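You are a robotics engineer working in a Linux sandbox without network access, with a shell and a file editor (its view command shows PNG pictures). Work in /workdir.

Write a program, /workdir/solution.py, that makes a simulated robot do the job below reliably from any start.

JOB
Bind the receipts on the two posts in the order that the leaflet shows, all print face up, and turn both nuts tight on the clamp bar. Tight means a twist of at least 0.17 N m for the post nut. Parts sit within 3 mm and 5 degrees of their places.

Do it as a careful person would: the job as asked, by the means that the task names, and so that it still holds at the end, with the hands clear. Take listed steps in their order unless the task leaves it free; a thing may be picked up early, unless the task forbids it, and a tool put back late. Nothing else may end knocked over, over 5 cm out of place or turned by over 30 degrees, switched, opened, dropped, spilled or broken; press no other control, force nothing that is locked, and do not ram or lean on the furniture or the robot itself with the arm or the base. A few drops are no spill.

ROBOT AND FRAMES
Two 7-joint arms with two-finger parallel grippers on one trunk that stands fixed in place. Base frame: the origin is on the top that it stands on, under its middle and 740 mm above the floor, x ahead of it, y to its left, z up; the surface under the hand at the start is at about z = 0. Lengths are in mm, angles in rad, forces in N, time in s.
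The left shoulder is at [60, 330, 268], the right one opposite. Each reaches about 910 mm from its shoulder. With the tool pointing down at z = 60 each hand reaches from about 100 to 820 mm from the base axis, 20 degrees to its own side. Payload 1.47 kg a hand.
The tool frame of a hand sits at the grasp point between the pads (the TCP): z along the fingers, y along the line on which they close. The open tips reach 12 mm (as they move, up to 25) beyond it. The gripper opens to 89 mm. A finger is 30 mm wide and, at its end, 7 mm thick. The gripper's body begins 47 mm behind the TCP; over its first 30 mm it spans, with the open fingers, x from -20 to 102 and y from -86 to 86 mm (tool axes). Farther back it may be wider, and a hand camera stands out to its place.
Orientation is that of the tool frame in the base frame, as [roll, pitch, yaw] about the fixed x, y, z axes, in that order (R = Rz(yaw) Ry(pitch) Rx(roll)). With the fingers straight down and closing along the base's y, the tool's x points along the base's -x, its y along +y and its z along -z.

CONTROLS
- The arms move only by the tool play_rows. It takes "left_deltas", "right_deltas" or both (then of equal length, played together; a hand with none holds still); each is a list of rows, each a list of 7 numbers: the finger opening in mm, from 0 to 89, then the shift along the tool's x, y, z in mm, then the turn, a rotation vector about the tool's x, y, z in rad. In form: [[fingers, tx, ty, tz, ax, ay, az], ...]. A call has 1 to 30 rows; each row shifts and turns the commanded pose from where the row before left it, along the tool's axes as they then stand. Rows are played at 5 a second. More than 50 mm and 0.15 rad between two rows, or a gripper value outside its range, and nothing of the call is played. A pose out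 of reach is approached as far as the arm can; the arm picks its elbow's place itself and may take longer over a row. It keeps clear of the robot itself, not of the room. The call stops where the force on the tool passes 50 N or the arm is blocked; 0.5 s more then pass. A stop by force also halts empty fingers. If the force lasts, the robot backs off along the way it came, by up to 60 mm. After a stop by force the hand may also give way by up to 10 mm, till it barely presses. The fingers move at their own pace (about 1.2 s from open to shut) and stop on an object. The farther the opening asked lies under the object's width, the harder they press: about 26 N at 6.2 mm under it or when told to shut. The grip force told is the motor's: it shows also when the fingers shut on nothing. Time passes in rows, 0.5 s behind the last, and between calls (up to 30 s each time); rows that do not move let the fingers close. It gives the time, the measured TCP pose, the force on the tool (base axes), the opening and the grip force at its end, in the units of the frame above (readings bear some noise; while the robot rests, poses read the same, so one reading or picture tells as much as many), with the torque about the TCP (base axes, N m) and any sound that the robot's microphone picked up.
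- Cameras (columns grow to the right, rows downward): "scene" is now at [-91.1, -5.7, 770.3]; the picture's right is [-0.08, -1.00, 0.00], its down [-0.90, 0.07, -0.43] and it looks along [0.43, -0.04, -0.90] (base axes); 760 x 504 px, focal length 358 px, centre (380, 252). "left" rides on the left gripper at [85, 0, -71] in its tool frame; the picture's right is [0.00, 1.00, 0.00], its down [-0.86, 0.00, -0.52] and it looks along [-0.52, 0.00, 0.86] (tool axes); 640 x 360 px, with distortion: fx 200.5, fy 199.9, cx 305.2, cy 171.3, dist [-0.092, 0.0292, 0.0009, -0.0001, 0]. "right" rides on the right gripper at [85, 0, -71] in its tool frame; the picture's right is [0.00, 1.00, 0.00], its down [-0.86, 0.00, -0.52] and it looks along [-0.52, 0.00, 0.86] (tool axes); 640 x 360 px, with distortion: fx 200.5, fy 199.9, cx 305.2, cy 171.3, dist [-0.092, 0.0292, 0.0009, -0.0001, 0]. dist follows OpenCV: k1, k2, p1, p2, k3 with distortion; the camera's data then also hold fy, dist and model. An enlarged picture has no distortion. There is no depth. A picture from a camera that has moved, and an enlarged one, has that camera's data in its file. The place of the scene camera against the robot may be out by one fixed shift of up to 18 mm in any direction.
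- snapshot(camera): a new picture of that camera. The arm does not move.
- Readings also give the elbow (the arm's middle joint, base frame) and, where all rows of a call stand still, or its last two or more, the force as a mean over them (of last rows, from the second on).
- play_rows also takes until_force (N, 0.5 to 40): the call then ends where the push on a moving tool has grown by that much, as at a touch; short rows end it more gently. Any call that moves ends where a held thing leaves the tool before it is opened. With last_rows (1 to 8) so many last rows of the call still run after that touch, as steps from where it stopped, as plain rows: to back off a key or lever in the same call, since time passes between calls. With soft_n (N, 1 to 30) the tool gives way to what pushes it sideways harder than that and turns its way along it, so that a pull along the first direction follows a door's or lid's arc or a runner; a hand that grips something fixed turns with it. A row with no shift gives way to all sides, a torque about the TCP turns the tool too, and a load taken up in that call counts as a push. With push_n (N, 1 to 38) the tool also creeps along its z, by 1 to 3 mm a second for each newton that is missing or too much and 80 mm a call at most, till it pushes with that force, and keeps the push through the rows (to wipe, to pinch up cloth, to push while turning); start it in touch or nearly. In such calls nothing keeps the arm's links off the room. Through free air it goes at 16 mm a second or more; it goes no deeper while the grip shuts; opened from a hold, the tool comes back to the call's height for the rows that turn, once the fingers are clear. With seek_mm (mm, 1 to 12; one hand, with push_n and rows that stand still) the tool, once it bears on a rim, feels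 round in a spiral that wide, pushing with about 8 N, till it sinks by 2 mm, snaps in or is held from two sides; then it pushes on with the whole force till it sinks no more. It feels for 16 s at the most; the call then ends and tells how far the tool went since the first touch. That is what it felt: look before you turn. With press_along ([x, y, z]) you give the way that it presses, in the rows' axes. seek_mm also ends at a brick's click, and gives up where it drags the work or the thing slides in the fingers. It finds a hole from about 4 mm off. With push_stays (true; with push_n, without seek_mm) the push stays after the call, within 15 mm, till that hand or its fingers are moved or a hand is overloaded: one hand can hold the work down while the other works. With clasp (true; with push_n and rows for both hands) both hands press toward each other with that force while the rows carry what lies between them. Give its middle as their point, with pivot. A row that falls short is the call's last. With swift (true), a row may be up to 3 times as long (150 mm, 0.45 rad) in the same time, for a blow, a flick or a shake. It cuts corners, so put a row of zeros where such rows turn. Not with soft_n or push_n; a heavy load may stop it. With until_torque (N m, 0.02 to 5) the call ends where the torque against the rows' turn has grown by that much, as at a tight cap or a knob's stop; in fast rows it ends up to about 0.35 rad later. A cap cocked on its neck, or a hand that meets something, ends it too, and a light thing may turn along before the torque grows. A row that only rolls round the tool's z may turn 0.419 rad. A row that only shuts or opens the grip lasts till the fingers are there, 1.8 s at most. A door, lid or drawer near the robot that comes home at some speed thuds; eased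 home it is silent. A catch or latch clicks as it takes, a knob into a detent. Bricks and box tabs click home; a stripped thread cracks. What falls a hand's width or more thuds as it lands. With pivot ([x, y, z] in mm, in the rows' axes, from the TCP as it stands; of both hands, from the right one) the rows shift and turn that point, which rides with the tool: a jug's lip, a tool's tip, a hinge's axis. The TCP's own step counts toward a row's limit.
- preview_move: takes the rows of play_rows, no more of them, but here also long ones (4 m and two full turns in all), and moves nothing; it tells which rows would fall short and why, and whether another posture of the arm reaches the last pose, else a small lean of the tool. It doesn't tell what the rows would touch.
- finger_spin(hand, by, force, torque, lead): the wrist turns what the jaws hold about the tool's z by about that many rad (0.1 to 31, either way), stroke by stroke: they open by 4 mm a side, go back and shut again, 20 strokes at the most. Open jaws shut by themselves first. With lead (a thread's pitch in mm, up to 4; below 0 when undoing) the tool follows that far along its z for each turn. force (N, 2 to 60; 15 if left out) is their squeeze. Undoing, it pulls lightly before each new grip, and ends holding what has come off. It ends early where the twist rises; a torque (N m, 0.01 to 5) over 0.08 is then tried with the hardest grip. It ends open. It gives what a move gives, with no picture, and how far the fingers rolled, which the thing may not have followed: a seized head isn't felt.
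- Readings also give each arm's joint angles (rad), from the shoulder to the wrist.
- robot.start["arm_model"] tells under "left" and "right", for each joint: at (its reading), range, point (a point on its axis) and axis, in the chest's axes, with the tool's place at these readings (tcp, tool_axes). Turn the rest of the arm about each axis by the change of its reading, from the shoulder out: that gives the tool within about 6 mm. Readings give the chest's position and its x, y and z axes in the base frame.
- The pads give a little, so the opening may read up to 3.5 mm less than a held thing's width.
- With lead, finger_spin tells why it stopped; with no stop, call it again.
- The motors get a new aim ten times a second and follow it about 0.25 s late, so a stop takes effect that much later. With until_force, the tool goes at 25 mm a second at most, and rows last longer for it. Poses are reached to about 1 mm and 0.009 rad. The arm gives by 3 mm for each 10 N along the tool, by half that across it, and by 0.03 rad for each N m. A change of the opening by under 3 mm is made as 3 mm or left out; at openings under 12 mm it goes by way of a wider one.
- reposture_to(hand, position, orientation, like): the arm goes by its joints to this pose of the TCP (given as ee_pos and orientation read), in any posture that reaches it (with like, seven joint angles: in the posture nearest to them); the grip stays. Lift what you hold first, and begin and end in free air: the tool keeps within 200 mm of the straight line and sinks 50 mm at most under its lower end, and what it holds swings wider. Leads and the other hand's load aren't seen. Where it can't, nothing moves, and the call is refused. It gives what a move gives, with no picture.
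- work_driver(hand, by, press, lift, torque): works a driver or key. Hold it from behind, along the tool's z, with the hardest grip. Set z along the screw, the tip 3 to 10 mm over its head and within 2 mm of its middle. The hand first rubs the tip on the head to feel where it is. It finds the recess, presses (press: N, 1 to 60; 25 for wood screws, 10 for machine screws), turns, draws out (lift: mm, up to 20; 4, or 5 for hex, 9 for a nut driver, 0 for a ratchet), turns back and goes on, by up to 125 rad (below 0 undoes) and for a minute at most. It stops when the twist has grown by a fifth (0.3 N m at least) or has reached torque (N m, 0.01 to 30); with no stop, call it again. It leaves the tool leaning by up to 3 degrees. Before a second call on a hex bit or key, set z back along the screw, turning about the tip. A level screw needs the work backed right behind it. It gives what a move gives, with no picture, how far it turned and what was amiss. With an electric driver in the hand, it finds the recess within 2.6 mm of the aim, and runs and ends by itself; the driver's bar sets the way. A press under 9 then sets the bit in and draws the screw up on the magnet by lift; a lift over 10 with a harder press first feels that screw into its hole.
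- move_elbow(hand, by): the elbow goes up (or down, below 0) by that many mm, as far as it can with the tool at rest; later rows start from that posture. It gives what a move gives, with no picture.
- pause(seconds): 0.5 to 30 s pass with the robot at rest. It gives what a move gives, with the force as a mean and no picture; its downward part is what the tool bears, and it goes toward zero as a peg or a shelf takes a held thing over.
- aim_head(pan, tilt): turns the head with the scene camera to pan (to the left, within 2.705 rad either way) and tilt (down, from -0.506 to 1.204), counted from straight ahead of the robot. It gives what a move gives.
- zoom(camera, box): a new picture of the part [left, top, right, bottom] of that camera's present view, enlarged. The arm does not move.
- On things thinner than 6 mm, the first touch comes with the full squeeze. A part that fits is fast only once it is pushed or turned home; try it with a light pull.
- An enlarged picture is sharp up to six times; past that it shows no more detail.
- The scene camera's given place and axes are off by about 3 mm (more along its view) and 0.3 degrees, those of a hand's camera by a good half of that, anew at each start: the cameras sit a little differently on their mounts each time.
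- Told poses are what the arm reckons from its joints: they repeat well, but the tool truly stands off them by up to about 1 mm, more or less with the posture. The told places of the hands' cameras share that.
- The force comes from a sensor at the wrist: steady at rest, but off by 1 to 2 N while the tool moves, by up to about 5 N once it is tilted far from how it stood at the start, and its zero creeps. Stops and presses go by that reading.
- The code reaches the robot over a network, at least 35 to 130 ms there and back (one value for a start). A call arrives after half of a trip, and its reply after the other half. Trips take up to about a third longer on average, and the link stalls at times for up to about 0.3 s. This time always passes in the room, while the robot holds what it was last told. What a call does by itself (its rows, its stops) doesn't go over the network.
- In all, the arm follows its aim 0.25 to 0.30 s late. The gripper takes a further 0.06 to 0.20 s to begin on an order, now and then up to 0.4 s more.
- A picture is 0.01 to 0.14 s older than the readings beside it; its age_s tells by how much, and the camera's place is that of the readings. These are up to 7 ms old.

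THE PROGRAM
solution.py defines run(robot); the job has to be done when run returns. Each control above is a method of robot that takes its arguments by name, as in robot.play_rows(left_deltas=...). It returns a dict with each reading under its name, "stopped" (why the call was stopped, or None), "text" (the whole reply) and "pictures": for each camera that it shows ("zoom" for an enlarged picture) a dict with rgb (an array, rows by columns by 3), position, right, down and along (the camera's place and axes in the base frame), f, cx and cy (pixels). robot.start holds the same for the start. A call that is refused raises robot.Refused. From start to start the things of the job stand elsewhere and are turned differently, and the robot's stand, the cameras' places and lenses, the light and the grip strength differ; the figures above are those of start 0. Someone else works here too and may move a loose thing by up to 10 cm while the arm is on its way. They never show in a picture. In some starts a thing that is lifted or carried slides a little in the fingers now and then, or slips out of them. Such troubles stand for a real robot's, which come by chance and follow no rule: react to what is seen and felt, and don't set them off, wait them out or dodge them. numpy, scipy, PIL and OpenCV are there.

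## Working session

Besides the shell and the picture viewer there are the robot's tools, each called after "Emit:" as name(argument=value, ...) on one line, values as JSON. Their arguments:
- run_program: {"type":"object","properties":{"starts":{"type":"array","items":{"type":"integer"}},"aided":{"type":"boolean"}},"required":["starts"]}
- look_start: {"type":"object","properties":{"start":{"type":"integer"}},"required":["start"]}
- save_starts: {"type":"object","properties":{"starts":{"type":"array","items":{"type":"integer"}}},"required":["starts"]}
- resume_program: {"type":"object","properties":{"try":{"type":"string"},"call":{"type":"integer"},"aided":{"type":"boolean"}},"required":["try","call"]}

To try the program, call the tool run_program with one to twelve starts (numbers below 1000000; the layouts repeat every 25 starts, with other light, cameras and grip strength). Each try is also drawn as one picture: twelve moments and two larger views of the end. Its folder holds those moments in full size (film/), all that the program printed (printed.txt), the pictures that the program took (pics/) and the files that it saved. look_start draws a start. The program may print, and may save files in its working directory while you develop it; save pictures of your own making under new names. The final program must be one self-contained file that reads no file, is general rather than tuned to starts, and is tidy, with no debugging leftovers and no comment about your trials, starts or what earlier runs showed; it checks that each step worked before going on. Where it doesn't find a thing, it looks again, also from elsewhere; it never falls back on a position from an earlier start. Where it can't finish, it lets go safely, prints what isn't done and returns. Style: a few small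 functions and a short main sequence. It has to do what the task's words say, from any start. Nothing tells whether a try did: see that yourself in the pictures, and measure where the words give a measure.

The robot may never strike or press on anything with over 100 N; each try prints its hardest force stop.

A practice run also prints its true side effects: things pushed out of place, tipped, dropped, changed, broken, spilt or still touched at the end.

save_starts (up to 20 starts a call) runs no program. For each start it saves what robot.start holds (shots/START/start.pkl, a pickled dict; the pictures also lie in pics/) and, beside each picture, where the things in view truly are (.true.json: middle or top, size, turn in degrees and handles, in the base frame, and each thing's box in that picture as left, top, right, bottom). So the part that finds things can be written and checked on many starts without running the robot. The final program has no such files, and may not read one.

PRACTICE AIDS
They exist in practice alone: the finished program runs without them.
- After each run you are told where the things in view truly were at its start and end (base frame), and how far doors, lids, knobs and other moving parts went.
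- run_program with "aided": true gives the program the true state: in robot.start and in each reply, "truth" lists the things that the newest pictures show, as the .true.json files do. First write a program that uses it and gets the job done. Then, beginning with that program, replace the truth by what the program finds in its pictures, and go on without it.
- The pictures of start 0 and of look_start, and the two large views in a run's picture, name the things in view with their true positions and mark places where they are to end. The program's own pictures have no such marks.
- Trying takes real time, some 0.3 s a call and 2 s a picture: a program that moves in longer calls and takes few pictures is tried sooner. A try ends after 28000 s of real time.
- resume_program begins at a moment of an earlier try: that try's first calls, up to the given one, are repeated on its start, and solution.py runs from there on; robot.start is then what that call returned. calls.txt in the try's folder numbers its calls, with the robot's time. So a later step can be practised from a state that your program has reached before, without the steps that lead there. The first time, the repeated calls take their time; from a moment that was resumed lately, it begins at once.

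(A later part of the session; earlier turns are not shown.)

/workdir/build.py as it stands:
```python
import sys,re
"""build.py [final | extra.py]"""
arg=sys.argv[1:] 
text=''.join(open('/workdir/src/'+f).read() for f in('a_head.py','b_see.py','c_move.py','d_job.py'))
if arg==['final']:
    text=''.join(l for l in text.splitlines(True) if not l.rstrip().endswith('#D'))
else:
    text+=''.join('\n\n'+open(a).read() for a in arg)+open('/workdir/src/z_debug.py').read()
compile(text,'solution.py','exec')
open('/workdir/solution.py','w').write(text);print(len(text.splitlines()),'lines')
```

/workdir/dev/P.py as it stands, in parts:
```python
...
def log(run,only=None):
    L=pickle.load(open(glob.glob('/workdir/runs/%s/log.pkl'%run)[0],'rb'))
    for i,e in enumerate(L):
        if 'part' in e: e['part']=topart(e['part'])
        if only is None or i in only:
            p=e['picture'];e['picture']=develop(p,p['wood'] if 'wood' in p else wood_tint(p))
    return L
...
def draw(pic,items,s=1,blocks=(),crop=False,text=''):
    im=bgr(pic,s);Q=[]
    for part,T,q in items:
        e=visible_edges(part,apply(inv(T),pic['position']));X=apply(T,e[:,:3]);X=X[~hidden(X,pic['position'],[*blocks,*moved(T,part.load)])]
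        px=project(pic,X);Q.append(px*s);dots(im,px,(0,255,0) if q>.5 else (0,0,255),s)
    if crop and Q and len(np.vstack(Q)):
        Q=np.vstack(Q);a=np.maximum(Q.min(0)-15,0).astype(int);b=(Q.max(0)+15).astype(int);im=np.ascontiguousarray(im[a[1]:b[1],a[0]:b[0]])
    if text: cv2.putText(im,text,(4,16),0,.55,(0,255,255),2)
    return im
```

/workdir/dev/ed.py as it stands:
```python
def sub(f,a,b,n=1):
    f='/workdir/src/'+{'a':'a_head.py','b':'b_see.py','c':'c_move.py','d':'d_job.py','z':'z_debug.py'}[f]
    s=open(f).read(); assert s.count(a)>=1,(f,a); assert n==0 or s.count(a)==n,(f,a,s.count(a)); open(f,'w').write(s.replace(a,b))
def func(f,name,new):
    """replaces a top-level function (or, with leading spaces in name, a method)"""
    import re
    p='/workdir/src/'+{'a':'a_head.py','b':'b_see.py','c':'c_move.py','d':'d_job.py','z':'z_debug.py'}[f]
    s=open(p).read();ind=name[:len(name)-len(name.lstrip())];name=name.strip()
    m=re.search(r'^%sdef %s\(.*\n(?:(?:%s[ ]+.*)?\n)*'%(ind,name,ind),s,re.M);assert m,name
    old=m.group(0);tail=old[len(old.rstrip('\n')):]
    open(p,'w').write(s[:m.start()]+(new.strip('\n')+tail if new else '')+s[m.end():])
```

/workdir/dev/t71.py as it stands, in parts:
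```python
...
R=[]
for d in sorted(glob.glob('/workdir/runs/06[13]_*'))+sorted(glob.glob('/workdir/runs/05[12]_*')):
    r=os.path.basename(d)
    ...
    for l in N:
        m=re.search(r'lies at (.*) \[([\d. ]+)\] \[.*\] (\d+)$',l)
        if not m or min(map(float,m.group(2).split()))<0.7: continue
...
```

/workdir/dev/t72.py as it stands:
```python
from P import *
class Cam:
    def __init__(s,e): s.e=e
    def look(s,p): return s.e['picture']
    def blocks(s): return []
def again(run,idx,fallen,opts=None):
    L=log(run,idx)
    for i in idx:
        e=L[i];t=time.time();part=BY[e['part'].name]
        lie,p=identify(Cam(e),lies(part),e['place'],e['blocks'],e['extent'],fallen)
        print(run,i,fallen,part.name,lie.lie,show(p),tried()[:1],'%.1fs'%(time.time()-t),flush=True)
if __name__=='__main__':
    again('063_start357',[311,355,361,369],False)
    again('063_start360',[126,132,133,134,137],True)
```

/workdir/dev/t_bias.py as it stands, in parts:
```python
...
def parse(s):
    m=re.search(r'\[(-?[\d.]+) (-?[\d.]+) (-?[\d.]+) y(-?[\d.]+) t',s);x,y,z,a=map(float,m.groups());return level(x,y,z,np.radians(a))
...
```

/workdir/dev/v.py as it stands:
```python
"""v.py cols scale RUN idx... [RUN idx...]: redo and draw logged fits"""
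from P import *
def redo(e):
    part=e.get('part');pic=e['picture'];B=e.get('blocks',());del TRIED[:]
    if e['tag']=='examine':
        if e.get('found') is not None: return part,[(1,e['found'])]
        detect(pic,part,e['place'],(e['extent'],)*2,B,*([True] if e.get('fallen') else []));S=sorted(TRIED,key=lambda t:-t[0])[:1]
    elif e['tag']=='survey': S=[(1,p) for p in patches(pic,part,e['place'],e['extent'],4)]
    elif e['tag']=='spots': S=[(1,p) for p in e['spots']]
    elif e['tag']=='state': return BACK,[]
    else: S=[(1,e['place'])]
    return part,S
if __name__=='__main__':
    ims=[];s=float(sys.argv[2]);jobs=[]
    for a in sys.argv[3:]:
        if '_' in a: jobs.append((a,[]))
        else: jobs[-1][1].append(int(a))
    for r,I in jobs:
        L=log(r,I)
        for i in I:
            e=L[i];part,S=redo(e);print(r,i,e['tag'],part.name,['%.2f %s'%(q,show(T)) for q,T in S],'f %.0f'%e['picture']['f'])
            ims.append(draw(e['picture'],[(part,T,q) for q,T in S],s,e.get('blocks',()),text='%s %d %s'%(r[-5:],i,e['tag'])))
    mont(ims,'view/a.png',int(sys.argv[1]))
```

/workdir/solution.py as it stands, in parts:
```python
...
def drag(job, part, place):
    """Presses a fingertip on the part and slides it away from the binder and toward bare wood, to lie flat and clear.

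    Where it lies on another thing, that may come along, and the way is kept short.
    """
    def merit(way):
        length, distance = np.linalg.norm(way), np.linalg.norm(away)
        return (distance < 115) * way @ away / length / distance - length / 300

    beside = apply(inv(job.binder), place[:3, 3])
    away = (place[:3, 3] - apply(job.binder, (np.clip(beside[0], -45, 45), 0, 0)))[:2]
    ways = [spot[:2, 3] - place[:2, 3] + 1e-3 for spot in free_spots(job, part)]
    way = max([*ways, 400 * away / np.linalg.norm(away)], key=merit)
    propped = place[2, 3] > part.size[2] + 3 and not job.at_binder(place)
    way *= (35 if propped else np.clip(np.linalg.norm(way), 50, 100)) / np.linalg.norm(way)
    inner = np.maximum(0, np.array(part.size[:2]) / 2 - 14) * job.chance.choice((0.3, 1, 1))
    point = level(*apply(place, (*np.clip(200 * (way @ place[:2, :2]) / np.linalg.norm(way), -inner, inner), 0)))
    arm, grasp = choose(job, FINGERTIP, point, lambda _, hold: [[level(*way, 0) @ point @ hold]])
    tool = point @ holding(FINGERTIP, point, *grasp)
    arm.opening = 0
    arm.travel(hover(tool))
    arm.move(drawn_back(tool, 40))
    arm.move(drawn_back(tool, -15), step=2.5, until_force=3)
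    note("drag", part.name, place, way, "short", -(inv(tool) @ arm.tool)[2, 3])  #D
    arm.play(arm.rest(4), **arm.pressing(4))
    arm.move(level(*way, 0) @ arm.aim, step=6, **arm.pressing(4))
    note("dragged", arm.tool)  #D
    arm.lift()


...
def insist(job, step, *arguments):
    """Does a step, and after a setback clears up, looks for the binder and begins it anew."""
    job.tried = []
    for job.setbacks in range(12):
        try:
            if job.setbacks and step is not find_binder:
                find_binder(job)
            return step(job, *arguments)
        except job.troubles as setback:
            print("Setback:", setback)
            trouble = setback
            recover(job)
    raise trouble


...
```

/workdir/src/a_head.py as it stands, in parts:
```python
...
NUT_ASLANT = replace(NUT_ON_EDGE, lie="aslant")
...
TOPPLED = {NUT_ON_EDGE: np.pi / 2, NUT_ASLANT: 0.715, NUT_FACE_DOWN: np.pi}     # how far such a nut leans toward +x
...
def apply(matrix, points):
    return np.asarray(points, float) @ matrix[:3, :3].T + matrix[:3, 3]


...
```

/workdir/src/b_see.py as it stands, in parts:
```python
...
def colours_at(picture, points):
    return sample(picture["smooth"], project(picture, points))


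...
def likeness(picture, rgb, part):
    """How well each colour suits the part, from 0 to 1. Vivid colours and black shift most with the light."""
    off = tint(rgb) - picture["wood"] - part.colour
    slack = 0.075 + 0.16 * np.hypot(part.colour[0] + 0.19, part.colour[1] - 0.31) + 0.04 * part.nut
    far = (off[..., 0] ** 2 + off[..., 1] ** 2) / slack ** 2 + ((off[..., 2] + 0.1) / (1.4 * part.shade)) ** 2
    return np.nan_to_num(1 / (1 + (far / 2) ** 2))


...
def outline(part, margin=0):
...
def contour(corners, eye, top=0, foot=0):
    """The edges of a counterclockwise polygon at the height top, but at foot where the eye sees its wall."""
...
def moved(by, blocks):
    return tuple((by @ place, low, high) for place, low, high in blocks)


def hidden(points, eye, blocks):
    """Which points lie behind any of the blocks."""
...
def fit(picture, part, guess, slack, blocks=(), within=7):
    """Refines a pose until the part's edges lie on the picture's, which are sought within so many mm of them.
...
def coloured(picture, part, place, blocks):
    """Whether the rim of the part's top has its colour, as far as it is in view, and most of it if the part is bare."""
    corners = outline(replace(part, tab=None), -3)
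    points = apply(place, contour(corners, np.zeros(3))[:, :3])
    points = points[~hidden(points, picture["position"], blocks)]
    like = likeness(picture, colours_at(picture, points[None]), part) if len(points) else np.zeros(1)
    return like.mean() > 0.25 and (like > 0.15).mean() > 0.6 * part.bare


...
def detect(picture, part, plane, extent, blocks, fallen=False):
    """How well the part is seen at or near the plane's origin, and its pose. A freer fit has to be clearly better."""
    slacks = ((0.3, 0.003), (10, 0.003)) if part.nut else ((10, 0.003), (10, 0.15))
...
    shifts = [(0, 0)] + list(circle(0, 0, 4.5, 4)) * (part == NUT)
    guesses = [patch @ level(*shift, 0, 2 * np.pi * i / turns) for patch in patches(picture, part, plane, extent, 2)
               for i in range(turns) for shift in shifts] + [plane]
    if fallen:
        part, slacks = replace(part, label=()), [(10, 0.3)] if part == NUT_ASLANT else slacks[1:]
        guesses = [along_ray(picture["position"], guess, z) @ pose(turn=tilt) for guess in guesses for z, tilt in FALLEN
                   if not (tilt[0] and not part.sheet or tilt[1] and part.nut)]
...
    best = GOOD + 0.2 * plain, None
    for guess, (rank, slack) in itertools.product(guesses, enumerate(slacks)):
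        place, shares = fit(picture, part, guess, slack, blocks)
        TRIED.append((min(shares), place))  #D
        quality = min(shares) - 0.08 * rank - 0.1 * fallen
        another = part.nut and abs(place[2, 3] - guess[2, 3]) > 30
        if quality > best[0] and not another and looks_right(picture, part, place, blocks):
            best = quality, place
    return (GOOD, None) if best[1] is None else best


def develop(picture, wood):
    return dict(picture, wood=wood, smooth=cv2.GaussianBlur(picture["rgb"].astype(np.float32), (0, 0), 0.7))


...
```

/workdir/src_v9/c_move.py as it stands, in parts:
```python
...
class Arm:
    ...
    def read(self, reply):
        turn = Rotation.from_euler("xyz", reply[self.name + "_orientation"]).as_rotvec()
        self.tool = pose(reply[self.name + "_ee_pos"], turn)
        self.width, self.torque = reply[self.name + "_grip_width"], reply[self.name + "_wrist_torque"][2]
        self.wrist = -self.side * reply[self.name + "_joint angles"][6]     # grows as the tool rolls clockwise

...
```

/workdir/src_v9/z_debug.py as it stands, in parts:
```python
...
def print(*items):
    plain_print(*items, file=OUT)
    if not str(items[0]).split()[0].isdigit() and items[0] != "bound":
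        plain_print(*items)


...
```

```bash
cd /workdir; cut -c1-200 runs/065_start360/notes.txt | head -60; cat /tmp/t73.txt
```

```text
 528 #7 examine purple divider flat 0.72 [254.3 -60.7 58.0 y63.2 t5.0] [] 0
 528 #8 posts [0.86 0.69] 0.92 [253.3 -54.6 10.2 y65.9 t0.0] 1
 528 #9 lies at purple divider [0.46] [0.4 -0.1 -0.5 y-0.2 t0.0] 2
 528 #10 examine purple divider flat 0.50 None ['0.81 [253.9 -61.0 57.6 y-116.7 t5.0]'] 3
 535 #13 survey purple divider 4
 535 #14 examine purple divider flat 0.65 [255.9 -51.9 71.0 y67.5 t34.2] [] 5
 548 #17 examine purple divider flat 0.91 [253.0 -62.6 78.2 y67.2 t34.2] [] 6
 548 #19 choose right [0.   0.   0.25] 0.84
 552 #21 examine purple divider flat 0.97 [253.2 -62.9 78.3 y67.3 t34.2] [] 7
 561 #26 take purple divider [263.2 -73.2 97.8 y59.1 t36.9] short 0 [ 0.03  1.36 -1.13] tips 61.70 width 48.50
 564 #30 choose right [  0.   -25.     0.25] 1.78
 565 #32 examine purple divider flat 0.81 [254.2 -62.9 77.3 y66.4 t34.1] [] 8
 575 #37   ! right [255.0 -96.2 97.8 y58.4 t36.6] w 46.10 F [0.1, -1.1, 2.4] stopped in row 1 (right hand): the held thing left the tool; the commanded pose is now the []
 575 #37 take purple divider [254.1 -96.1 96.8 y58.2 t36.6] short 0 [ 0.55  0.17 -1.21] tips 61.68 width 46.10
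 578 #41 choose right [ 0.   25.    0.25] 1.89
 579 #43 examine purple divider flat 0.87 [251.4 -61.8 77.6 y64.9 t34.1] [] 9
 589 #48   ! right [275.8 -51.1 98.2 y56.8 t35.9] w 48.80 F [1.0, -2.3, -0.5] stopped in row 1 (right hand): the held thing left the tool; the commanded pose is now the []
 589 #48 take purple divider [271.8 -49.4 96.7 y56.8 t36.3] short 0 [ 1.04  2.77 -3.51] tips 62.27 width 48.80
 592 #52 choose right [0.   0.   0.25] 2.33
 594 #54 examine purple divider flat 0.90 [252.7 -62.0 77.7 y66.3 t34.1] [] 10
 603 #59 take purple divider [262.6 -72.3 97.2 y58.1 t36.6] short 0 [-0.37  0.6  -1.13] tips 61.62 width 48.50
 611 #64 spots [348.0 136.0 1.5 y112.5 t0.0] [306.0 193.0 1.5 y135.0 t0.0] [417.0 148.0 1.5 y67.5 t0.0] [375.0 205.0 1.5 y112.5 t0.0] [279.0 259.0 1.5 y22.5 t0.0]
 611 #66 choose right [ 1.05 14.    0.25] 1.41
 621 #69   ! right [264.9 -66.5 100.9 y60.0 t14.3] w 0.00 F [-0.4, -0.1, -0.2] stopped in row 17 (right hand): the force on the tool changed by as much as was asked; the []
 621 #69 drag purple divider [253.0 -62.6 78.2 y67.2 t34.2] [ 90.78 -41.95] short 2.40
 626 #71 dragged [356.4 -110.2 69.0 y59.9 t14.4]
Setback: the purple divider had to be put right first
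 634 #76 survey blue wad 12
 634 #77 examine blue wad flat 0.87 [248.3 -46.9 65.0 y65.3 t0.0] [] 13
 640 #80 examine blue wad flat 0.63 [243.0 -55.8 67.0 y-113.9 t0.0] [] 14
 640 #81 posts [1.   0.92] 0.92 [253.0 -54.7 10.3 y65.5 t0.0] 15
 643 #84 examine purple divider flat 0.78 [250.5 -59.6 64.1 y-114.4 t0.1] [] 16
 643 #85 posts [1.   0.92] 0.92 [253.5 -55.3 10.2 y65.5 t0.0] 17
 643 #86 lies at purple divider [0.72] [-0.2 0.9 -0.1 y0.1 t0.0] 18
 643 #87 examine purple divider flat 0.50 None ['0.83 [251.5 -60.0 62.3 y-114.2 t1.1]'] 19
 650 #90 survey purple divider 20
 650 #91 examine purple divider flat 0.71 [256.9 -51.5 69.0 y65.4 t32.7] [] 21
 664 #94 examine purple divider flat 0.97 [253.2 -62.6 77.3 y65.6 t32.7] [] 22
 664 #96 choose right [  0.   -25.     0.25] 3.27
 668 #98 examine purple divider flat 0.88 [253.3 -62.5 77.7 y65.6 t32.6] [] 23
 679 #103 take purple divider [252.2 -95.6 97.3 y57.8 t35.5] short 0 [0.76 0.42 0.16] tips 61.13 width 54.70
 680 #104   ! right [249.6 -93.6 109.7 y59.5 t27.7] w 46.10 F [-1.4, -0.3, 0.0] stopped in row 2 (right hand): the held thing left the tool; the commanded pose is now the []
Setback: the purple divider slipped out
 687 #109 survey blue wad 24
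 687 #110 examine blue wad flat 0.50 None ['0.41 [245.0 -48.0 62.9 y-118.9 t1.2]'] 25
 687 #111 examine blue wad flat 0.60 [240.3 -46.4 68.5 y-115.0 t0.0] [] 26
 694 #114 examine blue wad flat 0.50 None ['0.45 [245.9 -57.7 62.4 y-116.4 t6.3]'] 27
 694 #115 posts [0.02 0.27] 0.50 [253.5 -55.3 10.2 y65.5 t0.0] 28
 699 #118 survey blue wad 29
 699 #119 examine blue wad flat 0.50 None ['0.40 [208.7 -25.3 63.7 y52.5 t0.0]'] 30
 699 #120 examine blue wad flat 0.60 [240.3 -46.4 68.5 y-115.0 t0.0] [] 31
 699 #121 examine blue wad flat 0.50 None ['0.49 [209.9 -25.9 60.6 y52.5 t0.0]'] 32
 699 #122 examine blue wad flat 0.50 None ['0.44 [244.0 -48.7 64.2 y-114.8 t8.3]'] 33
 706 #125 examine blue wad flat 0.50 None ['0.41 [238.5 -41.0 65.2 y65.3 t5.0]'] 34
 706 #126 posts [0.23 0.73] 0.50 [253.5 -55.3 10.2 y65.5 t0.0] 35
 709 #129 examine purple divider flat 0.99 [256.8 -67.8 63.4 y52.6 t0.0] [] 36
 709 #130 posts [0.37 1.  ] 1.00 [253.3 -55.3 10.3 y65.5 t0.0] 37
 709 #131 lies at purple divider [0.39] [0.7 2.0 -0.0 y0.0 t0.0] 38
 709 #132 examine purple divider flat 0.98 [256.9 -67.9 63.3 y52.6 t0.0] [] 39
 709 #132 on posts purple divider [-4.0 -8.5 -1.0 y-12.9 t0.1]
0.75 063_start357 601 True nut flat None [] 11.1s
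0.74 063_start357 881 True nut flat None [] 11.8s
0.68 064_start4 12 True nut flat None [] 11.1s
0.68 064_start12 11 True nut flat None [] 11.2s
0.68 063_start359 210 True nut flat None [] 9.6s
0.68 061_start315 155 True nut flat None [] 10.1s
0.66 061_start312 190 True nut flat None [] 10.3s
0.65 064_start12 12 True nut flat None [] 11.7s
0.65 063_start357 761 True nut flat None [] 11.3s
0.63 063_start357 993 True nut flat None [] 12.0s
0.63 061_start323 175 True nut flat None [] 11.6s
0.63 061_start311 188 True nut flat None [] 11.5s
0.62 064_start1 10 True nut flat None [] 11.7s
0.62 063_start374 188 True nut flat None [] 11.7s
0.62 063_start357 959 True nut flat None [] 12.3s
0.62 061_start311 179 True nut flat None [] 11.5s
0.61 063_start357 1020 True nut flat None [] 6.3s
0.61 061_start312 191 True nut flat None [] 11.3s
0.6 064_start1 8 True nut flat None [] 9.9s
0.6 063_start360 321 True nut flat None [] 9.8s
0.6 063_start357 784 True nut flat None [] 10.8s
0.6 063_start357 517 True nut flat None [] 11.5s
0.6 061_start311 187 True nut flat None [] 11.6s
0.59 063_start357 676 True nut flat None [] 11.7s
0.59 063_start357 406 True nut flat None [] 12.6s
0.59 063_start353 225 True nut flat [268.4 -110.4 81.1 y-0.0 t0.0] [] 13.0s
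0.58 063_start364 216 True nut flat None [] 12.3s
0.58 063_start360 300 True nut flat None [] 11.9s
0.58 063_start360 209 True nut flat None [] 11.1s
0.58 061_start315 173 True nut flat [339.6 -31.3 84.5 y-0.1 t0.0] [] 7.8s
0.58 061_start312 212 True nut flat [327.4 63.4 82.9 y-0.1 t0.0] [] 12.6s
0.57 063_start360 246 True nut flat None [] 11.2s
0.57 063_start357 849 True nut aslant [353.4 451.7 44.9 y-179.7 t29.7] [] 12.7s
0.56 063_start360 283 True nut flat None [] 11.7s
0.56 063_start357 893 True nut flat None [] 6.6s
0.56 063_start357 848 True nut flat None [] 13.0s
0.56 063_start355 188 True nut flat None [] 11.5s
0.55 063_start364 211 True nut flat [329.7 145.5 83.6 y-0.1 t0.0] [] 13.2s
0.55 063_start357 1016 True nut flat None [] 12.3s
0.55 063_start350 216 True nut flat None [] 11.1s
0.55 061_start308 192 True nut flat None [] 11.5s
```

```bash
cd /workdir; cat > dev/t74.py <<'E'
from P import *
import os
def share(pic,part,place,blocks):
    blocks=[*blocks,*moved(place,part.load)]
    corners = outline(replace(part, tab=None), -3)
    pts = apply(place, contour(corners, np.zeros(3))[:, :3]);pts=pts[~hidden(pts,pic['position'],blocks)]
    return (likeness(pic,colours_at(pic,pts[None]),part)[0]>0.15).mean()
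R=[]
for d in sorted(glob.glob('/workdir/runs/06[135]_*'))+sorted(glob.glob('/workdir/runs/05[12]_*')):
    r=os.path.basename(d)
    if not os.path.exists(d+'/log.pkl'): continue
    L=log(r,[])
    N=open(d+'/notes.txt').read().splitlines()
    for k,l in enumerate(N):
        m=re.search(r'lies at (.*) \[([\d. ]+)\] \[.*\] (\d+)$',l)
        if m and min(map(float,m.group(2).split()))>=0.7:
            i=int(m.group(3));e=L[i]
            if not e['part'].sheet: continue
            pic=develop(e['picture'],e['picture']['wood'])
            place,_=fit(pic,e['part'],e['place'],(1,0.003),e['blocks'],within=1.5)
            R.append((share(pic,e['part'],place,e['blocks']),r,i,e['part'].name,'lies'))
        if ' on posts ' in l:
            i=int(N[k-1].split()[-1]);e=L[i]
            if not e['part'].sheet: continue
            pic=develop(e['picture'],e['picture']['wood'])
            R.append((share(pic,e['part'],e['found'],e['blocks']),r,i,e['part'].name,l.split('on posts')[1]))
print(len(R))
for x in sorted(R)[:30]: print('%.2f'%x[0],*x[1:])
E
python dev/t74.py; python dev/v.py 3 0.8 063_start357 849 065_start360 18 19
```

```text
466
0.00 052_start270 60 green divider lies
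0.00 061_start319 60 green divider lies
0.00 063_start353 99 orange divider lies
0.00 063_start357 58 green divider lies
0.11 063_start354 31 red divider lies
0.30 063_start357 239 purple divider  purple divider [-17.3 -22.6 1.3 y6.8 t0.0]
0.34 063_start374 16 white wad  white wad [-4.6 -3.4 -11.4 y-0.1 t0.0]
0.35 061_start322 123 purple divider  purple divider [-22.9 -38.4 -5.4 y0.2 t0.0]
0.42 063_start350 16 white wad  white wad [-7.3 -8.1 -15.4 y-0.0 t0.0]
0.47 063_start360 147 purple divider  purple divider [0.2 1.8 2.2 y-3.0 t6.9]
0.48 063_start360 123 purple divider  purple divider [0.6 -3.2 -6.6 y-2.4 t4.9]
0.50 065_start360 18 purple divider lies
0.71 061_start319 61 green divider  green divider [60.3 68.5 -6.6 y2.8 t8.1]
0.81 051_start211 139 purple divider  purple divider [73.4 52.5 -3.9 y-13.3 t13.1]
0.86 051_start222 86 red divider  red divider [103.0 -68.9 -20.5 y8.8 t0.0]
0.88 052_start257 129 purple divider  purple divider [-81.3 -56.0 -2.7 y-47.8 t7.6]
0.89 052_start259 123 purple divider lies
0.98 051_start208 80 pink wad  pink wad [-1.1 0.4 0.1 y179.9 t0.1]
0.98 065_start360 39 purple divider  purple divider [-4.0 -8.5 -1.0 y-12.9 t0.1]
0.99 051_start202 21 white wad  white wad [-1.3 -8.9 -18.2 y-0.4 t0.0]
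0.99 051_start222 158 pink wad  pink wad [-0.2 0.9 -0.4 y-180.0 t0.1]
1.00 051_start201 21 white wad  white wad [-0.3 0.2 -1.2 y-0.1 t0.1]
1.00 051_start201 36 red divider  red divider [-0.6 -0.5 -0.6 y0.4 t0.0]
1.00 051_start201 50 yellow wad  yellow wad [0.6 0.2 -0.4 y0.2 t0.1]
1.00 051_start201 65 green divider  green divider [-0.0 0.4 -0.7 y0.2 t0.1]
1.00 051_start201 79 pink wad  pink wad [0.9 0.6 -0.9 y0.6 t0.1]
1.00 051_start201 92 orange divider  orange divider [0.1 0.7 -1.3 y0.4 t0.1]
1.00 051_start201 106 blue wad  blue wad [0.3 0.6 -1.2 y-0.2 t0.1]
1.00 051_start201 121 purple divider  purple divider [0.0 -0.3 -0.4 y0.2 t0.1]
1.00 051_start201 136 cover  cover [-0.4 0.3 -0.9 y0.1 t0.1]
063_start357 849 examine nut ['0.22 [379.5 427.1 78.4 y0.0 t0.0]'] f 1080
065_start360 18 seat purple divider ['1.00 [251.0 -60.8 64.2 y65.5 t0.0]'] f 300
065_start360 19 examine purple divider ['0.83 [251.5 -60.0 62.3 y-114.2 t1.1]'] f 292
```

View /workdir/view/a.png

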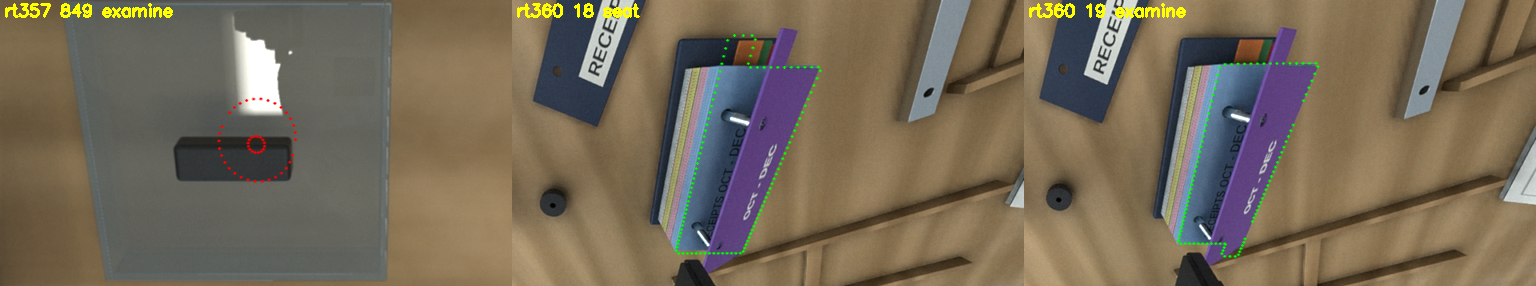

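```bash
cd /workdir; cat > dev/e.py <<'E'
from ed import *
sub('b','> 0.6 * part.bare','> 0.7 * part.bare')
sub('b','''        part, slacks = replace(part, label=()), [(10, 0.3)] if part == NUT_ASLANT else slacks[1:]
''','''        part, slacks = replace(part, label=()), [(10, 0.3)] if part == NUT_ASLANT else slacks[1:]
''')
sub('b','''        quality = min(shares) - 0.08 * rank - 0.1 * fallen
''','''        quality = min(shares) - 0.08 * rank - (0.2 if part == NUT_ASLANT else 0.1) * fallen
''')
E
(cd dev && python e.py); cat > dev/t75.py <<'E'
from t72 import *
again('063_start357',[849],True)
again('063_start357',[355,326,343],True)
# the tipped nut with a wrong model angle stands for one that leans on something
TOPPLED[NUT_ASLANT]=0.4
again('063_start357',[311,361,369],True)
TOPPLED[NUT_ASLANT]=1.1
again('063_start357',[311,361,369],True)
E
python dev/t75.py
```

```text
063_start357 849 True nut flat None [] 12.4s
063_start357 355 True nut flat None [] 6.2s
063_start357 326 True nut aslant [413.8 -128.9 25.0 y22.9 t0.0] [] 1.8s
063_start357 343 True nut aslant [413.8 -128.9 25.0 y22.9 t0.0] [] 1.8s
063_start357 311 True nut aslant [415.8 -127.1 27.0 y25.1 t18.7] [] 6.5s
063_start357 361 True nut aslant [432.2 -136.9 25.9 y6.2 t20.7] [] 6.4s
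063_start357 369 True nut flat None [] 6.8s
063_start357 311 True nut flat None [] 6.3s
063_start357 361 True nut aslant [424.3 -140.8 24.5 y20.2 t21.7] [] 6.7s
063_start357 369 True nut flat None [] 7.1s
```

```bash
cd /workdir; sed -n 213,362p runs/063_start357/notes.txt | grep -v "survey blue\|examine blue\|posts \[\|lies at\|spots" | cut -c1-190
```

```text
 564 #475 resync [-0.3 0.3 -1.6 y-0.4 t0.2]
 564 #476 in hand [0.98 1.  ] [0.7 0.2 -0.4 y0.1 t0.6] 130
 579 #485   ! right [143.2 34.1 150.2 y-108.0 t1.0] w 47.20 F [0.0, 0.2, 0.2] stopped in row 19 (right hand): the held thing left the tool; the commanded pose is now th ['heard: thud']
Setback: the right hand was stopped on its way
 597 #497 resync [0.5 -1.9 0.2 y-0.3 t0.3]
 597 #498 examine purple divider flat 0.50 None ['0.91 [234.6 -29.7 61.6 y72.5 t1.0]'] 139
 597 #501 examine purple divider flat 0.50 None ['0.92 [234.5 -29.8 61.9 y72.4 t1.2]'] 142
 603 #504 survey purple divider 143
 603 #505 examine purple divider flat 0.56 [150.1 40.0 -12.1 y78.2 t0.1] [] 144
 618 #508 examine purple divider flat 1.00 [155.5 29.6 3.6 y77.9 t0.1] [] 145
 625 #534 choose right [ 1.57 14.    0.25] 1.58
 636 #537   ! right [145.7 59.5 32.6 y89.8 t14.3] w 0.00 F [0.0, 0.6, 0.8] stopped in row 18 (right hand): the force on the tool changed by as much as was asked; the []
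 636 #537 drag purple divider [155.5 29.6 3.6 y77.9 t0.1] [-95.34  30.18] short 1.01
 642 #539 dragged [51.2 88.0 32.6 y89.8 t14.2]
Setback: the purple divider had to be put right first
 656 #547 resync [0.5 2.4 2.1 y0.4 t0.2]
 659 #552 examine purple divider flat 0.50 None ['0.92 [234.7 -29.5 62.0 y72.4 t1.1]'] 152
 659 #555 examine purple divider flat 0.50 None ['0.91 [234.7 -29.6 62.0 y72.4 t1.1]'] 155
 665 #558 survey purple divider 156
 665 #559 examine purple divider flat 0.56 [52.1 63.9 39.1 y95.3 t13.1] [] 157
 678 #562 examine purple divider face down 0.57 [85.3 66.5 56.2 y-84.2 t24.5] [] 158
 692 #575 choose left [0.   0.   0.25] 8.46
 698 #577 examine purple divider face down 0.55 [56.0 93.7 23.3 y-84.2 t43.7] [] 160
 709 #598 choose left [ 3.14 14.    0.25] 1.30
 722 #601 drag purple divider [85.3 66.5 56.2 y-84.2 t24.5] [31.64 14.95] short -15.13
 726 #603 dragged [112.5 133.9 55.9 y-179.9 t14.4]
Setback: the purple divider had to be put right first
 743 #616 examine purple divider flat 0.50 None ['0.91 [234.7 -29.4 62.2 y72.4 t1.2]'] 166
 743 #619 examine purple divider flat 0.50 None ['0.91 [234.8 -29.6 62.2 y72.4 t1.2]'] 169
 749 #622 survey purple divider 170
 749 #623 examine purple divider flat 0.56 [45.3 58.1 74.8 y95.0 t18.8] [] 171
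 761 #626 examine purple divider face down 0.52 [67.7 84.7 14.3 y-83.7 t7.4] [] 172
 773 #638 choose right [3.14 0.   0.25] 8.84
 779 #639   ! right [84.5 -31.3 177.2 y79.4 t11.2] w 88.80 F [0.1, 0.5, 0.3] stopped in row 19 (right hand): the arm was blocked (arm near the robot's body); the comma []
Setback: the right hand was stopped on its way
 790 #646 resync [-0.2 1.1 1.4 y0.2 t0.1]
 793 #651 examine purple divider flat 0.50 None ['0.91 [234.9 -29.4 61.7 y72.5 t1.0]'] 178
 793 #654 examine purple divider flat 0.50 None ['0.90 [234.8 -29.4 62.0 y72.4 t1.2]'] 181
 799 #657 survey purple divider 182
 799 #658 examine purple divider flat 0.57 [52.0 63.8 39.5 y95.3 t13.2] [] 183
 811 #661 examine purple divider flat 0.81 [66.1 62.2 4.4 y95.0 t1.5] [] 184
 825 #673 choose left [  3.14 -25.     0.  ] 3.62
 830 #675 examine purple divider flat 0.73 [66.8 61.9 5.1 y95.4 t1.5] [] 185
 842 #678   ! left [64.2 86.1 24.1 y-84.4 t1.5] w 64.80 F [-1.3, 0.2, -0.5] stopped in row 6 (left hand): the force on the tool changed by as much as was asked; the c []
 844 #680 take purple divider [63.9 86.5 25.9 y-84.6 t1.5] short 0.29 [ 0.97  0.1  -1.25] tips 4.33 width 48.00
 852 #698 choose left [  3.14 -25.     0.  ] 5.12
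 858 #700 examine purple divider flat 0.72 [68.5 61.3 5.3 y95.3 t1.5] [] 186
 872 #705 take purple divider [65.7 86.0 26.0 y-84.7 t1.5] short 0 [ 1.15  0.32 -1.5 ] tips 4.97 width 47.60
 881 #723 choose left [  3.14 -25.     0.  ] 6.62
 886 #725 examine purple divider flat 0.73 [66.0 61.4 5.0 y96.5 t1.5] [] 187
 899 #728   ! left [62.8 85.6 24.1 y-83.5 t1.3] w 64.80 F [-1.1, 0.4, 1.2] stopped in row 7 (left hand): the force on the tool changed by as much as was asked; the c []
 902 #730 take purple divider [62.7 86.0 25.7 y-83.5 t1.5] short 0.45 [ 0.5   0.05 -1.4 ] tips 4.40 width 48.00
 910 #754 choose left [ 0.   25.    0.25] 6.50
 920 #756   ! left [68.7 49.6 152.9 y102.3 t14.7] w 88.80 F [-1.2, 0.9, -0.6]  ["left hand out of reach, approached as far as the arm can: row 6 (row 6: the arm would meet the robot's body; 
Setback: the left hand was stopped on its way
 938 #769 examine purple divider flat 0.50 None ['0.91 [234.9 -29.7 62.0 y72.4 t1.1]'] 192
 938 #772 examine purple divider flat 0.50 None ['0.92 [235.2 -29.8 61.7 y72.4 t1.0]'] 195
 944 #775 survey purple divider 196
 944 #776 examine purple divider flat 0.59 [57.9 66.6 13.0 y96.3 t7.7] [] 197
 955 #779 examine purple divider flat 0.90 [66.5 60.4 4.2 y95.7 t0.0] [] 198
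 960 #798 choose right [ 0.   25.    0.25] 6.54
 966 #800 examine purple divider flat 0.93 [68.6 62.1 6.1 y96.0 t0.1] [] 199
 974 #803   ! right [66.8 84.4 26.4 y96.1 t14.3] w 65.20 F [0.3, -0.5, 3.1] stopped in row 6 (right hand): the force on the tool changed by as much as was asked; the  []
 977 #805 take purple divider [66.5 81.5 29.6 y96.0 t14.4] short -1.74 [ 1.05 -0.5   0.78] tips 4.03 width 54.80
 979 #807   ! right [69.2 63.3 101.2 y96.1 t14.4] w 48.00 F [0.0, 0.2, 0.6] stopped in row 3 (right hand): the held thing left the tool; the commanded pose is now the []
Setback: the purple divider slipped out
 993 #815 resync [0.3 1.6 -0.5 y0.0 t0.1]
 995 #820 examine purple divider flat 0.50 None ['0.92 [234.7 -29.8 61.8 y72.4 t1.0]'] 204
 995 #823 examine purple divider flat 0.50 None ['0.91 [234.7 -29.9 62.0 y72.4 t1.1]'] 207
1001 #826 survey purple divider 208
1001 #827 examine purple divider flat 0.57 [57.2 64.0 24.2 y99.0 t10.4] [] 209
1014 #830 examine purple divider flat 0.92 [68.5 59.7 4.6 y98.8 t0.0] [] 210
1019 #836 choose right [3.14 0.   0.25] 1.36
1025 #838 examine purple divider flat 0.86 [69.7 61.8 5.6 y99.2 t0.0] [] 211
1036 #843 take purple divider [68.8 67.1 29.2 y-80.8 t14.3] short 0 [ 0.27 -0.23  0.46] tips 3.73 width 54.50
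1040 #848   ! right [71.2 91.8 149.5 y-50.5 t14.3] w 48.00 F [-0.8, 0.6, 0.3] stopped in row 5 (right hand): the held thing left the tool; the commanded pose is now the []
Setback: the right hand was stopped on its way
1058 #860 examine purple divider flat 0.50 None ['0.91 [234.9 -29.3 62.0 y72.4 t1.1]'] 216
1058 #863 examine purple divider flat 0.50 None ['0.90 [234.9 -29.4 62.2 y72.4 t1.2]'] 219
1064 #866 survey purple divider 220
1064 #867 examine purple divider flat 0.59 [58.8 75.4 19.9 y97.8 t9.3] [] 221
1078 #870 examine purple divider flat 0.93 [69.4 70.9 4.5 y97.3 t0.1] [] 222
1084 #886 choose right [0 0 0] 4.52
1089 #888 examine purple divider flat 1.00 [70.9 72.4 5.8 y97.5 t0.1] [] 223
1097 #891   ! right [71.8 73.0 23.5 y97.5 t0.2] w 64.80 F [-0.5, 0.2, 1.6] stopped in row 7 (right hand): the force on the tool changed by as much as was asked; the  []
1101 #893   ! right [71.1 73.1 27.7 y97.5 t0.9] w 47.20 F [-1.4, 0.2, 2.3] stopped in row 1 (right hand): the held thing left the tool; the commanded pose is now the []
1101 #893 take purple divider [70.9 72.4 26.3 y97.5 t0.1] short -0.77 [ 0.71  0.32 -1.38] tips 5.22 width 47.20
1110 #912 choose left [3.14 0.   0.  ] 5.66
1115 #913 resync [-1.1 2.4 -1.0 y0.4 t0.3]
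1115 #914 examine purple divider flat 0.81 [80.5 73.1 5.3 y97.6 t0.1] [] 224
1123 #917   ! left [81.4 72.6 22.8 y-82.3 t0.1] w 64.80 F [-0.8, 0.5, 1.1] stopped in row 6 (left hand): the force on the tool changed by as much as was asked; the c []
1126 #919   ! left [80.7 73.1 27.1 y-82.4 t0.1] w 48.40 F [-1.4, 0.8, 1.1] stopped in row 1 (left hand): the held thing left the tool; the commanded pose is now the  []
1126 #919 take purple divider [80.5 73.1 25.8 y-82.4 t0.1] short -0.99 [ 0.04 -0.22 -1.26] tips 5.03 width 48.40
1135 #926 choose right [ 0.   25.    0.25] 2.08
1140 #928 examine purple divider flat 0.99 [89.3 76.5 5.9 y96.0 t0.1] [] 225
1148 #931   ! right [88.5 97.6 26.9 y96.1 t14.2] w 64.80 F [0.2, 0.4, 2.2] stopped in row 7 (right hand): the force on the tool changed by as much as was asked; the  []
1151 #933 take purple divider [87.2 95.9 29.4 y96.0 t14.4] short -0.80 [ 0.25 -0.11  0.22] tips 4.18 width 54.80
1156 #939 in hand [0.92 1.  ] [-0.2 0.4 -0.4 y0.1 t0.6] 226
```

```bash
cd /workdir; cat > dev/e.py <<'E'
from ed import *
sub('d','''    Where it lies on another thing, that may come along, and the way is kept short.
''','''    The way is kept short toward the robot's body, and where the part lies on another thing, which may come along.
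''')
sub('d','''    inner = np.maximum(0, np.array(part.size[:2]) / 2 - 14)''','''    if way[0] < 0:
        way *= np.clip((100 - place[0, 3]) / way[0], 0.5, 1)
    inner = np.maximum(0, np.array(part.size[:2]) / 2 - 14)''')
sub('d','for job.setbacks in range(12):','for job.setbacks in range(16):')
E
(cd dev && python e.py) && cp -r src src_v10 && python build.py final && python -m pyflakes solution.py; python -c "
import ast;s=open('solution.py').read();ast.parse(s);print(max(map(len,s.splitlines())),len(s.splitlines()))"; grep -n "note(\|keep(\|#D\|TRIED\|ERR\|open(" solution.py; diff <(cat src_v9/[a-d]*.py) <(cat src/[a-d]*.py)
```

```text
1538 lines
120 1538
24,26c24,27
<     lie: str = "flat"     # or "face down" or "on edge"; the frame is then that of the side which is on top
<     label: tuple = field(default=(), compare=False)   # left, bottom, right, top
<     load: tuple = field(default=(), compare=False)    # blocks that stand on it and hide its edges
---
>     lie: str = "flat"     # or "face down", "on edge" or "aslant"; the frame is then that of what is on top
>     bare: bool = field(default=False, compare=False)    # whether nothing can be lying on it
>     label: tuple = field(default=(), compare=False)     # left, bottom, right, top
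>     load: tuple = field(default=(), compare=False)      # blocks that stand on it and hide its edges
65a67
> NUT_ASLANT = replace(NUT_ON_EDGE, lie="aslant")
66a69
> TOPPLED = {NUT_ON_EDGE: np.pi / 2, NUT_ASLANT: 0.715, NUT_FACE_DOWN: np.pi}     # how far such a nut leans toward +x
83c86
<     return {NUT: (NUT, NUT_ON_EDGE, NUT_FACE_DOWN), BAR: (BAR, BAR_ON_EDGE)}.get(part, (part,))
---
>     return {NUT: (NUT, *TOPPLED), BAR: (BAR, BAR_ON_EDGE)}.get(part, (part,))
227,228c230,231
<     """The outline of a nut that has fallen over, and its hole if that shows. On edge, its boss points along -x."""
<     lie = pose((5.5, 0, -12.5), (0, np.pi / 2, 0)) if part == NUT_ON_EDGE else pose((0, 0, -16), (np.pi, 0, 0))
---
>     """The outline of a nut that has fallen over, and its hole if that shows."""
>     lie = pose((0, 0, -10.5 if part == NUT_FACE_DOWN else -12.5), (0, TOPPLED[part], 0)) @ pose((0, 0, 5.5))
252c255
<     if part in (NUT_ON_EDGE, NUT_FACE_DOWN):
---
>     if part in TOPPLED:
405c408
<     """Whether the rim of the part's top has its colour, as far as it is in view."""
---
>     """Whether the rim of the part's top has its colour, as far as it is in view, and most of it if the part is bare."""
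409c412,413
<     return len(points) > 0 and likeness(picture, colours_at(picture, points[None]), part).mean() > 0.25
---
>     like = likeness(picture, colours_at(picture, points[None]), part) if len(points) else np.zeros(1)
>     return like.mean() > 0.25 and (like > 0.15).mean() > 0.7 * part.bare
429,430c433,435
<     blocks = [*blocks, *moved(place, part.load)]
<     if part.sheet and printed(picture, place, blocks) != (part.lie == "flat"):
---
>     """Whether the colour and print are the part's. A sheet seen from its edge would fit any straight line."""
>     blocks, eye = [*blocks, *moved(place, part.load)], apply(inv(place), picture["position"])
>     if part.sheet and (eye[2] < 0.25 * np.linalg.norm(eye) or printed(picture, place, blocks) != (part.lie == "flat")):
446c451
<     turns = 12 if part == NUT_ON_EDGE else 2 if part.sheet or part == BACK else 1
---
>     turns = 12 if part in (NUT_ON_EDGE, NUT_ASLANT) else 2 if part.sheet or part == BACK else 1
451c456
<         part, slacks = replace(part, label=()), slacks[1:]
---
>         part, slacks = replace(part, label=()), [(10, 0.3)] if part == NUT_ASLANT else slacks[1:]
454c459
<     plain = part in (BAR_ON_EDGE, NUT_ON_EDGE, NUT_FACE_DOWN) or fallen and part == BAR     # and so easily mistaken
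---
>     plain = part in (BAR_ON_EDGE, *TOPPLED) or fallen and part == BAR     # and so easily mistaken
459c464
<         quality = min(shares) - 0.08 * rank - 0.1 * fallen
---
>         quality = min(shares) - 0.08 * rank - (0.2 if part == NUT_ASLANT else 0.1) * fallen
842c847
<     """In which way and at which level pose a part is seen to lie. The survey goes on only while more are asked for."""
---
>     """In which way and at about which pose a part is seen to lie. The survey goes on only while more are asked for."""
856c861,862
<             yield lie, levelled(place, place[2, 3] if fallen and place[2, 3] > top + 25 else top)
---
>             flat = levelled(place, place[2, 3] if fallen and place[2, 3] > top + 25 else top)
>             yield lie, at_height(place, max(top, place[2, 3])) if fallen and tilt_of(place) > 0.3 else flat
860c866
<     """Brings an empty hand to where it sees this place from the side, if need be past the binder, and returns it."""
---
>     """Brings an empty hand to where it sees this place from the side that it faces, past the binder, and returns it."""
862c868,869
<         behind = (view - place)[:2, 3] @ (job.binder - place)[:2, 3] > 0 and job.at_binder(place)
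---
>         way = (view - place)[:2, 3]
>         behind = way @ (job.binder - place)[:2, 3] > 0 and job.at_binder(place)
864c871
<         return awkwardness(job, arm, BAR, view) + turning + 3 * behind + 4 * (turn % 2)
---
>         return awkwardness(job, arm, BAR, view) + turning + 3 * behind + 4 * (turn % 2) - way @ place[:2, 2] / 15
985c992
<     depths = {BACK: 7, BAR: 7, BAR_ON_EDGE: 7, NUT: 11, NUT_ON_EDGE: 20, NUT_FACE_DOWN: 16}
---
>     depths = {BACK: 7, BAR: 7, BAR_ON_EDGE: 7, NUT: 11, NUT_ON_EDGE: 20, NUT_ASLANT: 20, NUT_FACE_DOWN: 16}
1036c1043
<         return [(0, 5, -0.2), (0, 5, 0)] if part == NUT_ON_EDGE else [(turn, 10, 1.15) for turn in all_round]
---
>         return [(turn, 10, 1.15) for turn in all_round] if part == NUT_FACE_DOWN else [(0, 5, -0.2), (0, 5, 0)]
1048c1055
<     swings = {BAR_ON_EDGE: (0.65, 0, 0), NUT_ON_EDGE: (0, 1.2, 0), NUT_FACE_DOWN: (0, -1.4, 0)}
---
>     swings = {BAR_ON_EDGE: (0.65, 0, 0), NUT_ON_EDGE: (0, 1.2, 0), NUT_ASLANT: (0, 0.6, 0), NUT_FACE_DOWN: (0, -1.4, 0)}
1064c1071
<         best = {"flat": (0, 0.25 * bool(flush)), "on edge": (0, -0.2), "face down": (-45, 1.0)}[part.lie]
---
>         best = {"flat": (0, 0.25 * bool(flush)), "face down": (-45, 1.0)}.get(part.lie, (0, -0.2))
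1209c1216
<     Where it lies on another thing, that may come along, and the way is kept short.
---
>     The way is kept short toward the robot's body, and where the part lies on another thing, which may come along.
1220a1228,1229
>     if way[0] < 0:
>         way *= np.clip((100 - place[0, 3]) / way[0], 0.5, 1)
1358c1367
<     return replace(part, label=(), load=() if part == NUT else moved(inv(seat), POST_BLOCKS))
---
>     return replace(part, label=(), load=() if part == NUT else moved(inv(seat), POST_BLOCKS), bare=part.sheet)
1388c1397
<         return place is not None and place[2, 3] < (job.binder @ seat)[2, 3] + 3.3
---
>         return place is not None and place[2, 3] < (job.binder @ seat)[2, 3] + 3.3 and tilt_of(place) < 0.06
1532c1541
<     for job.setbacks in range(12):
---
>     for job.setbacks in range(16):
python3.13: No module named pyflakes
```

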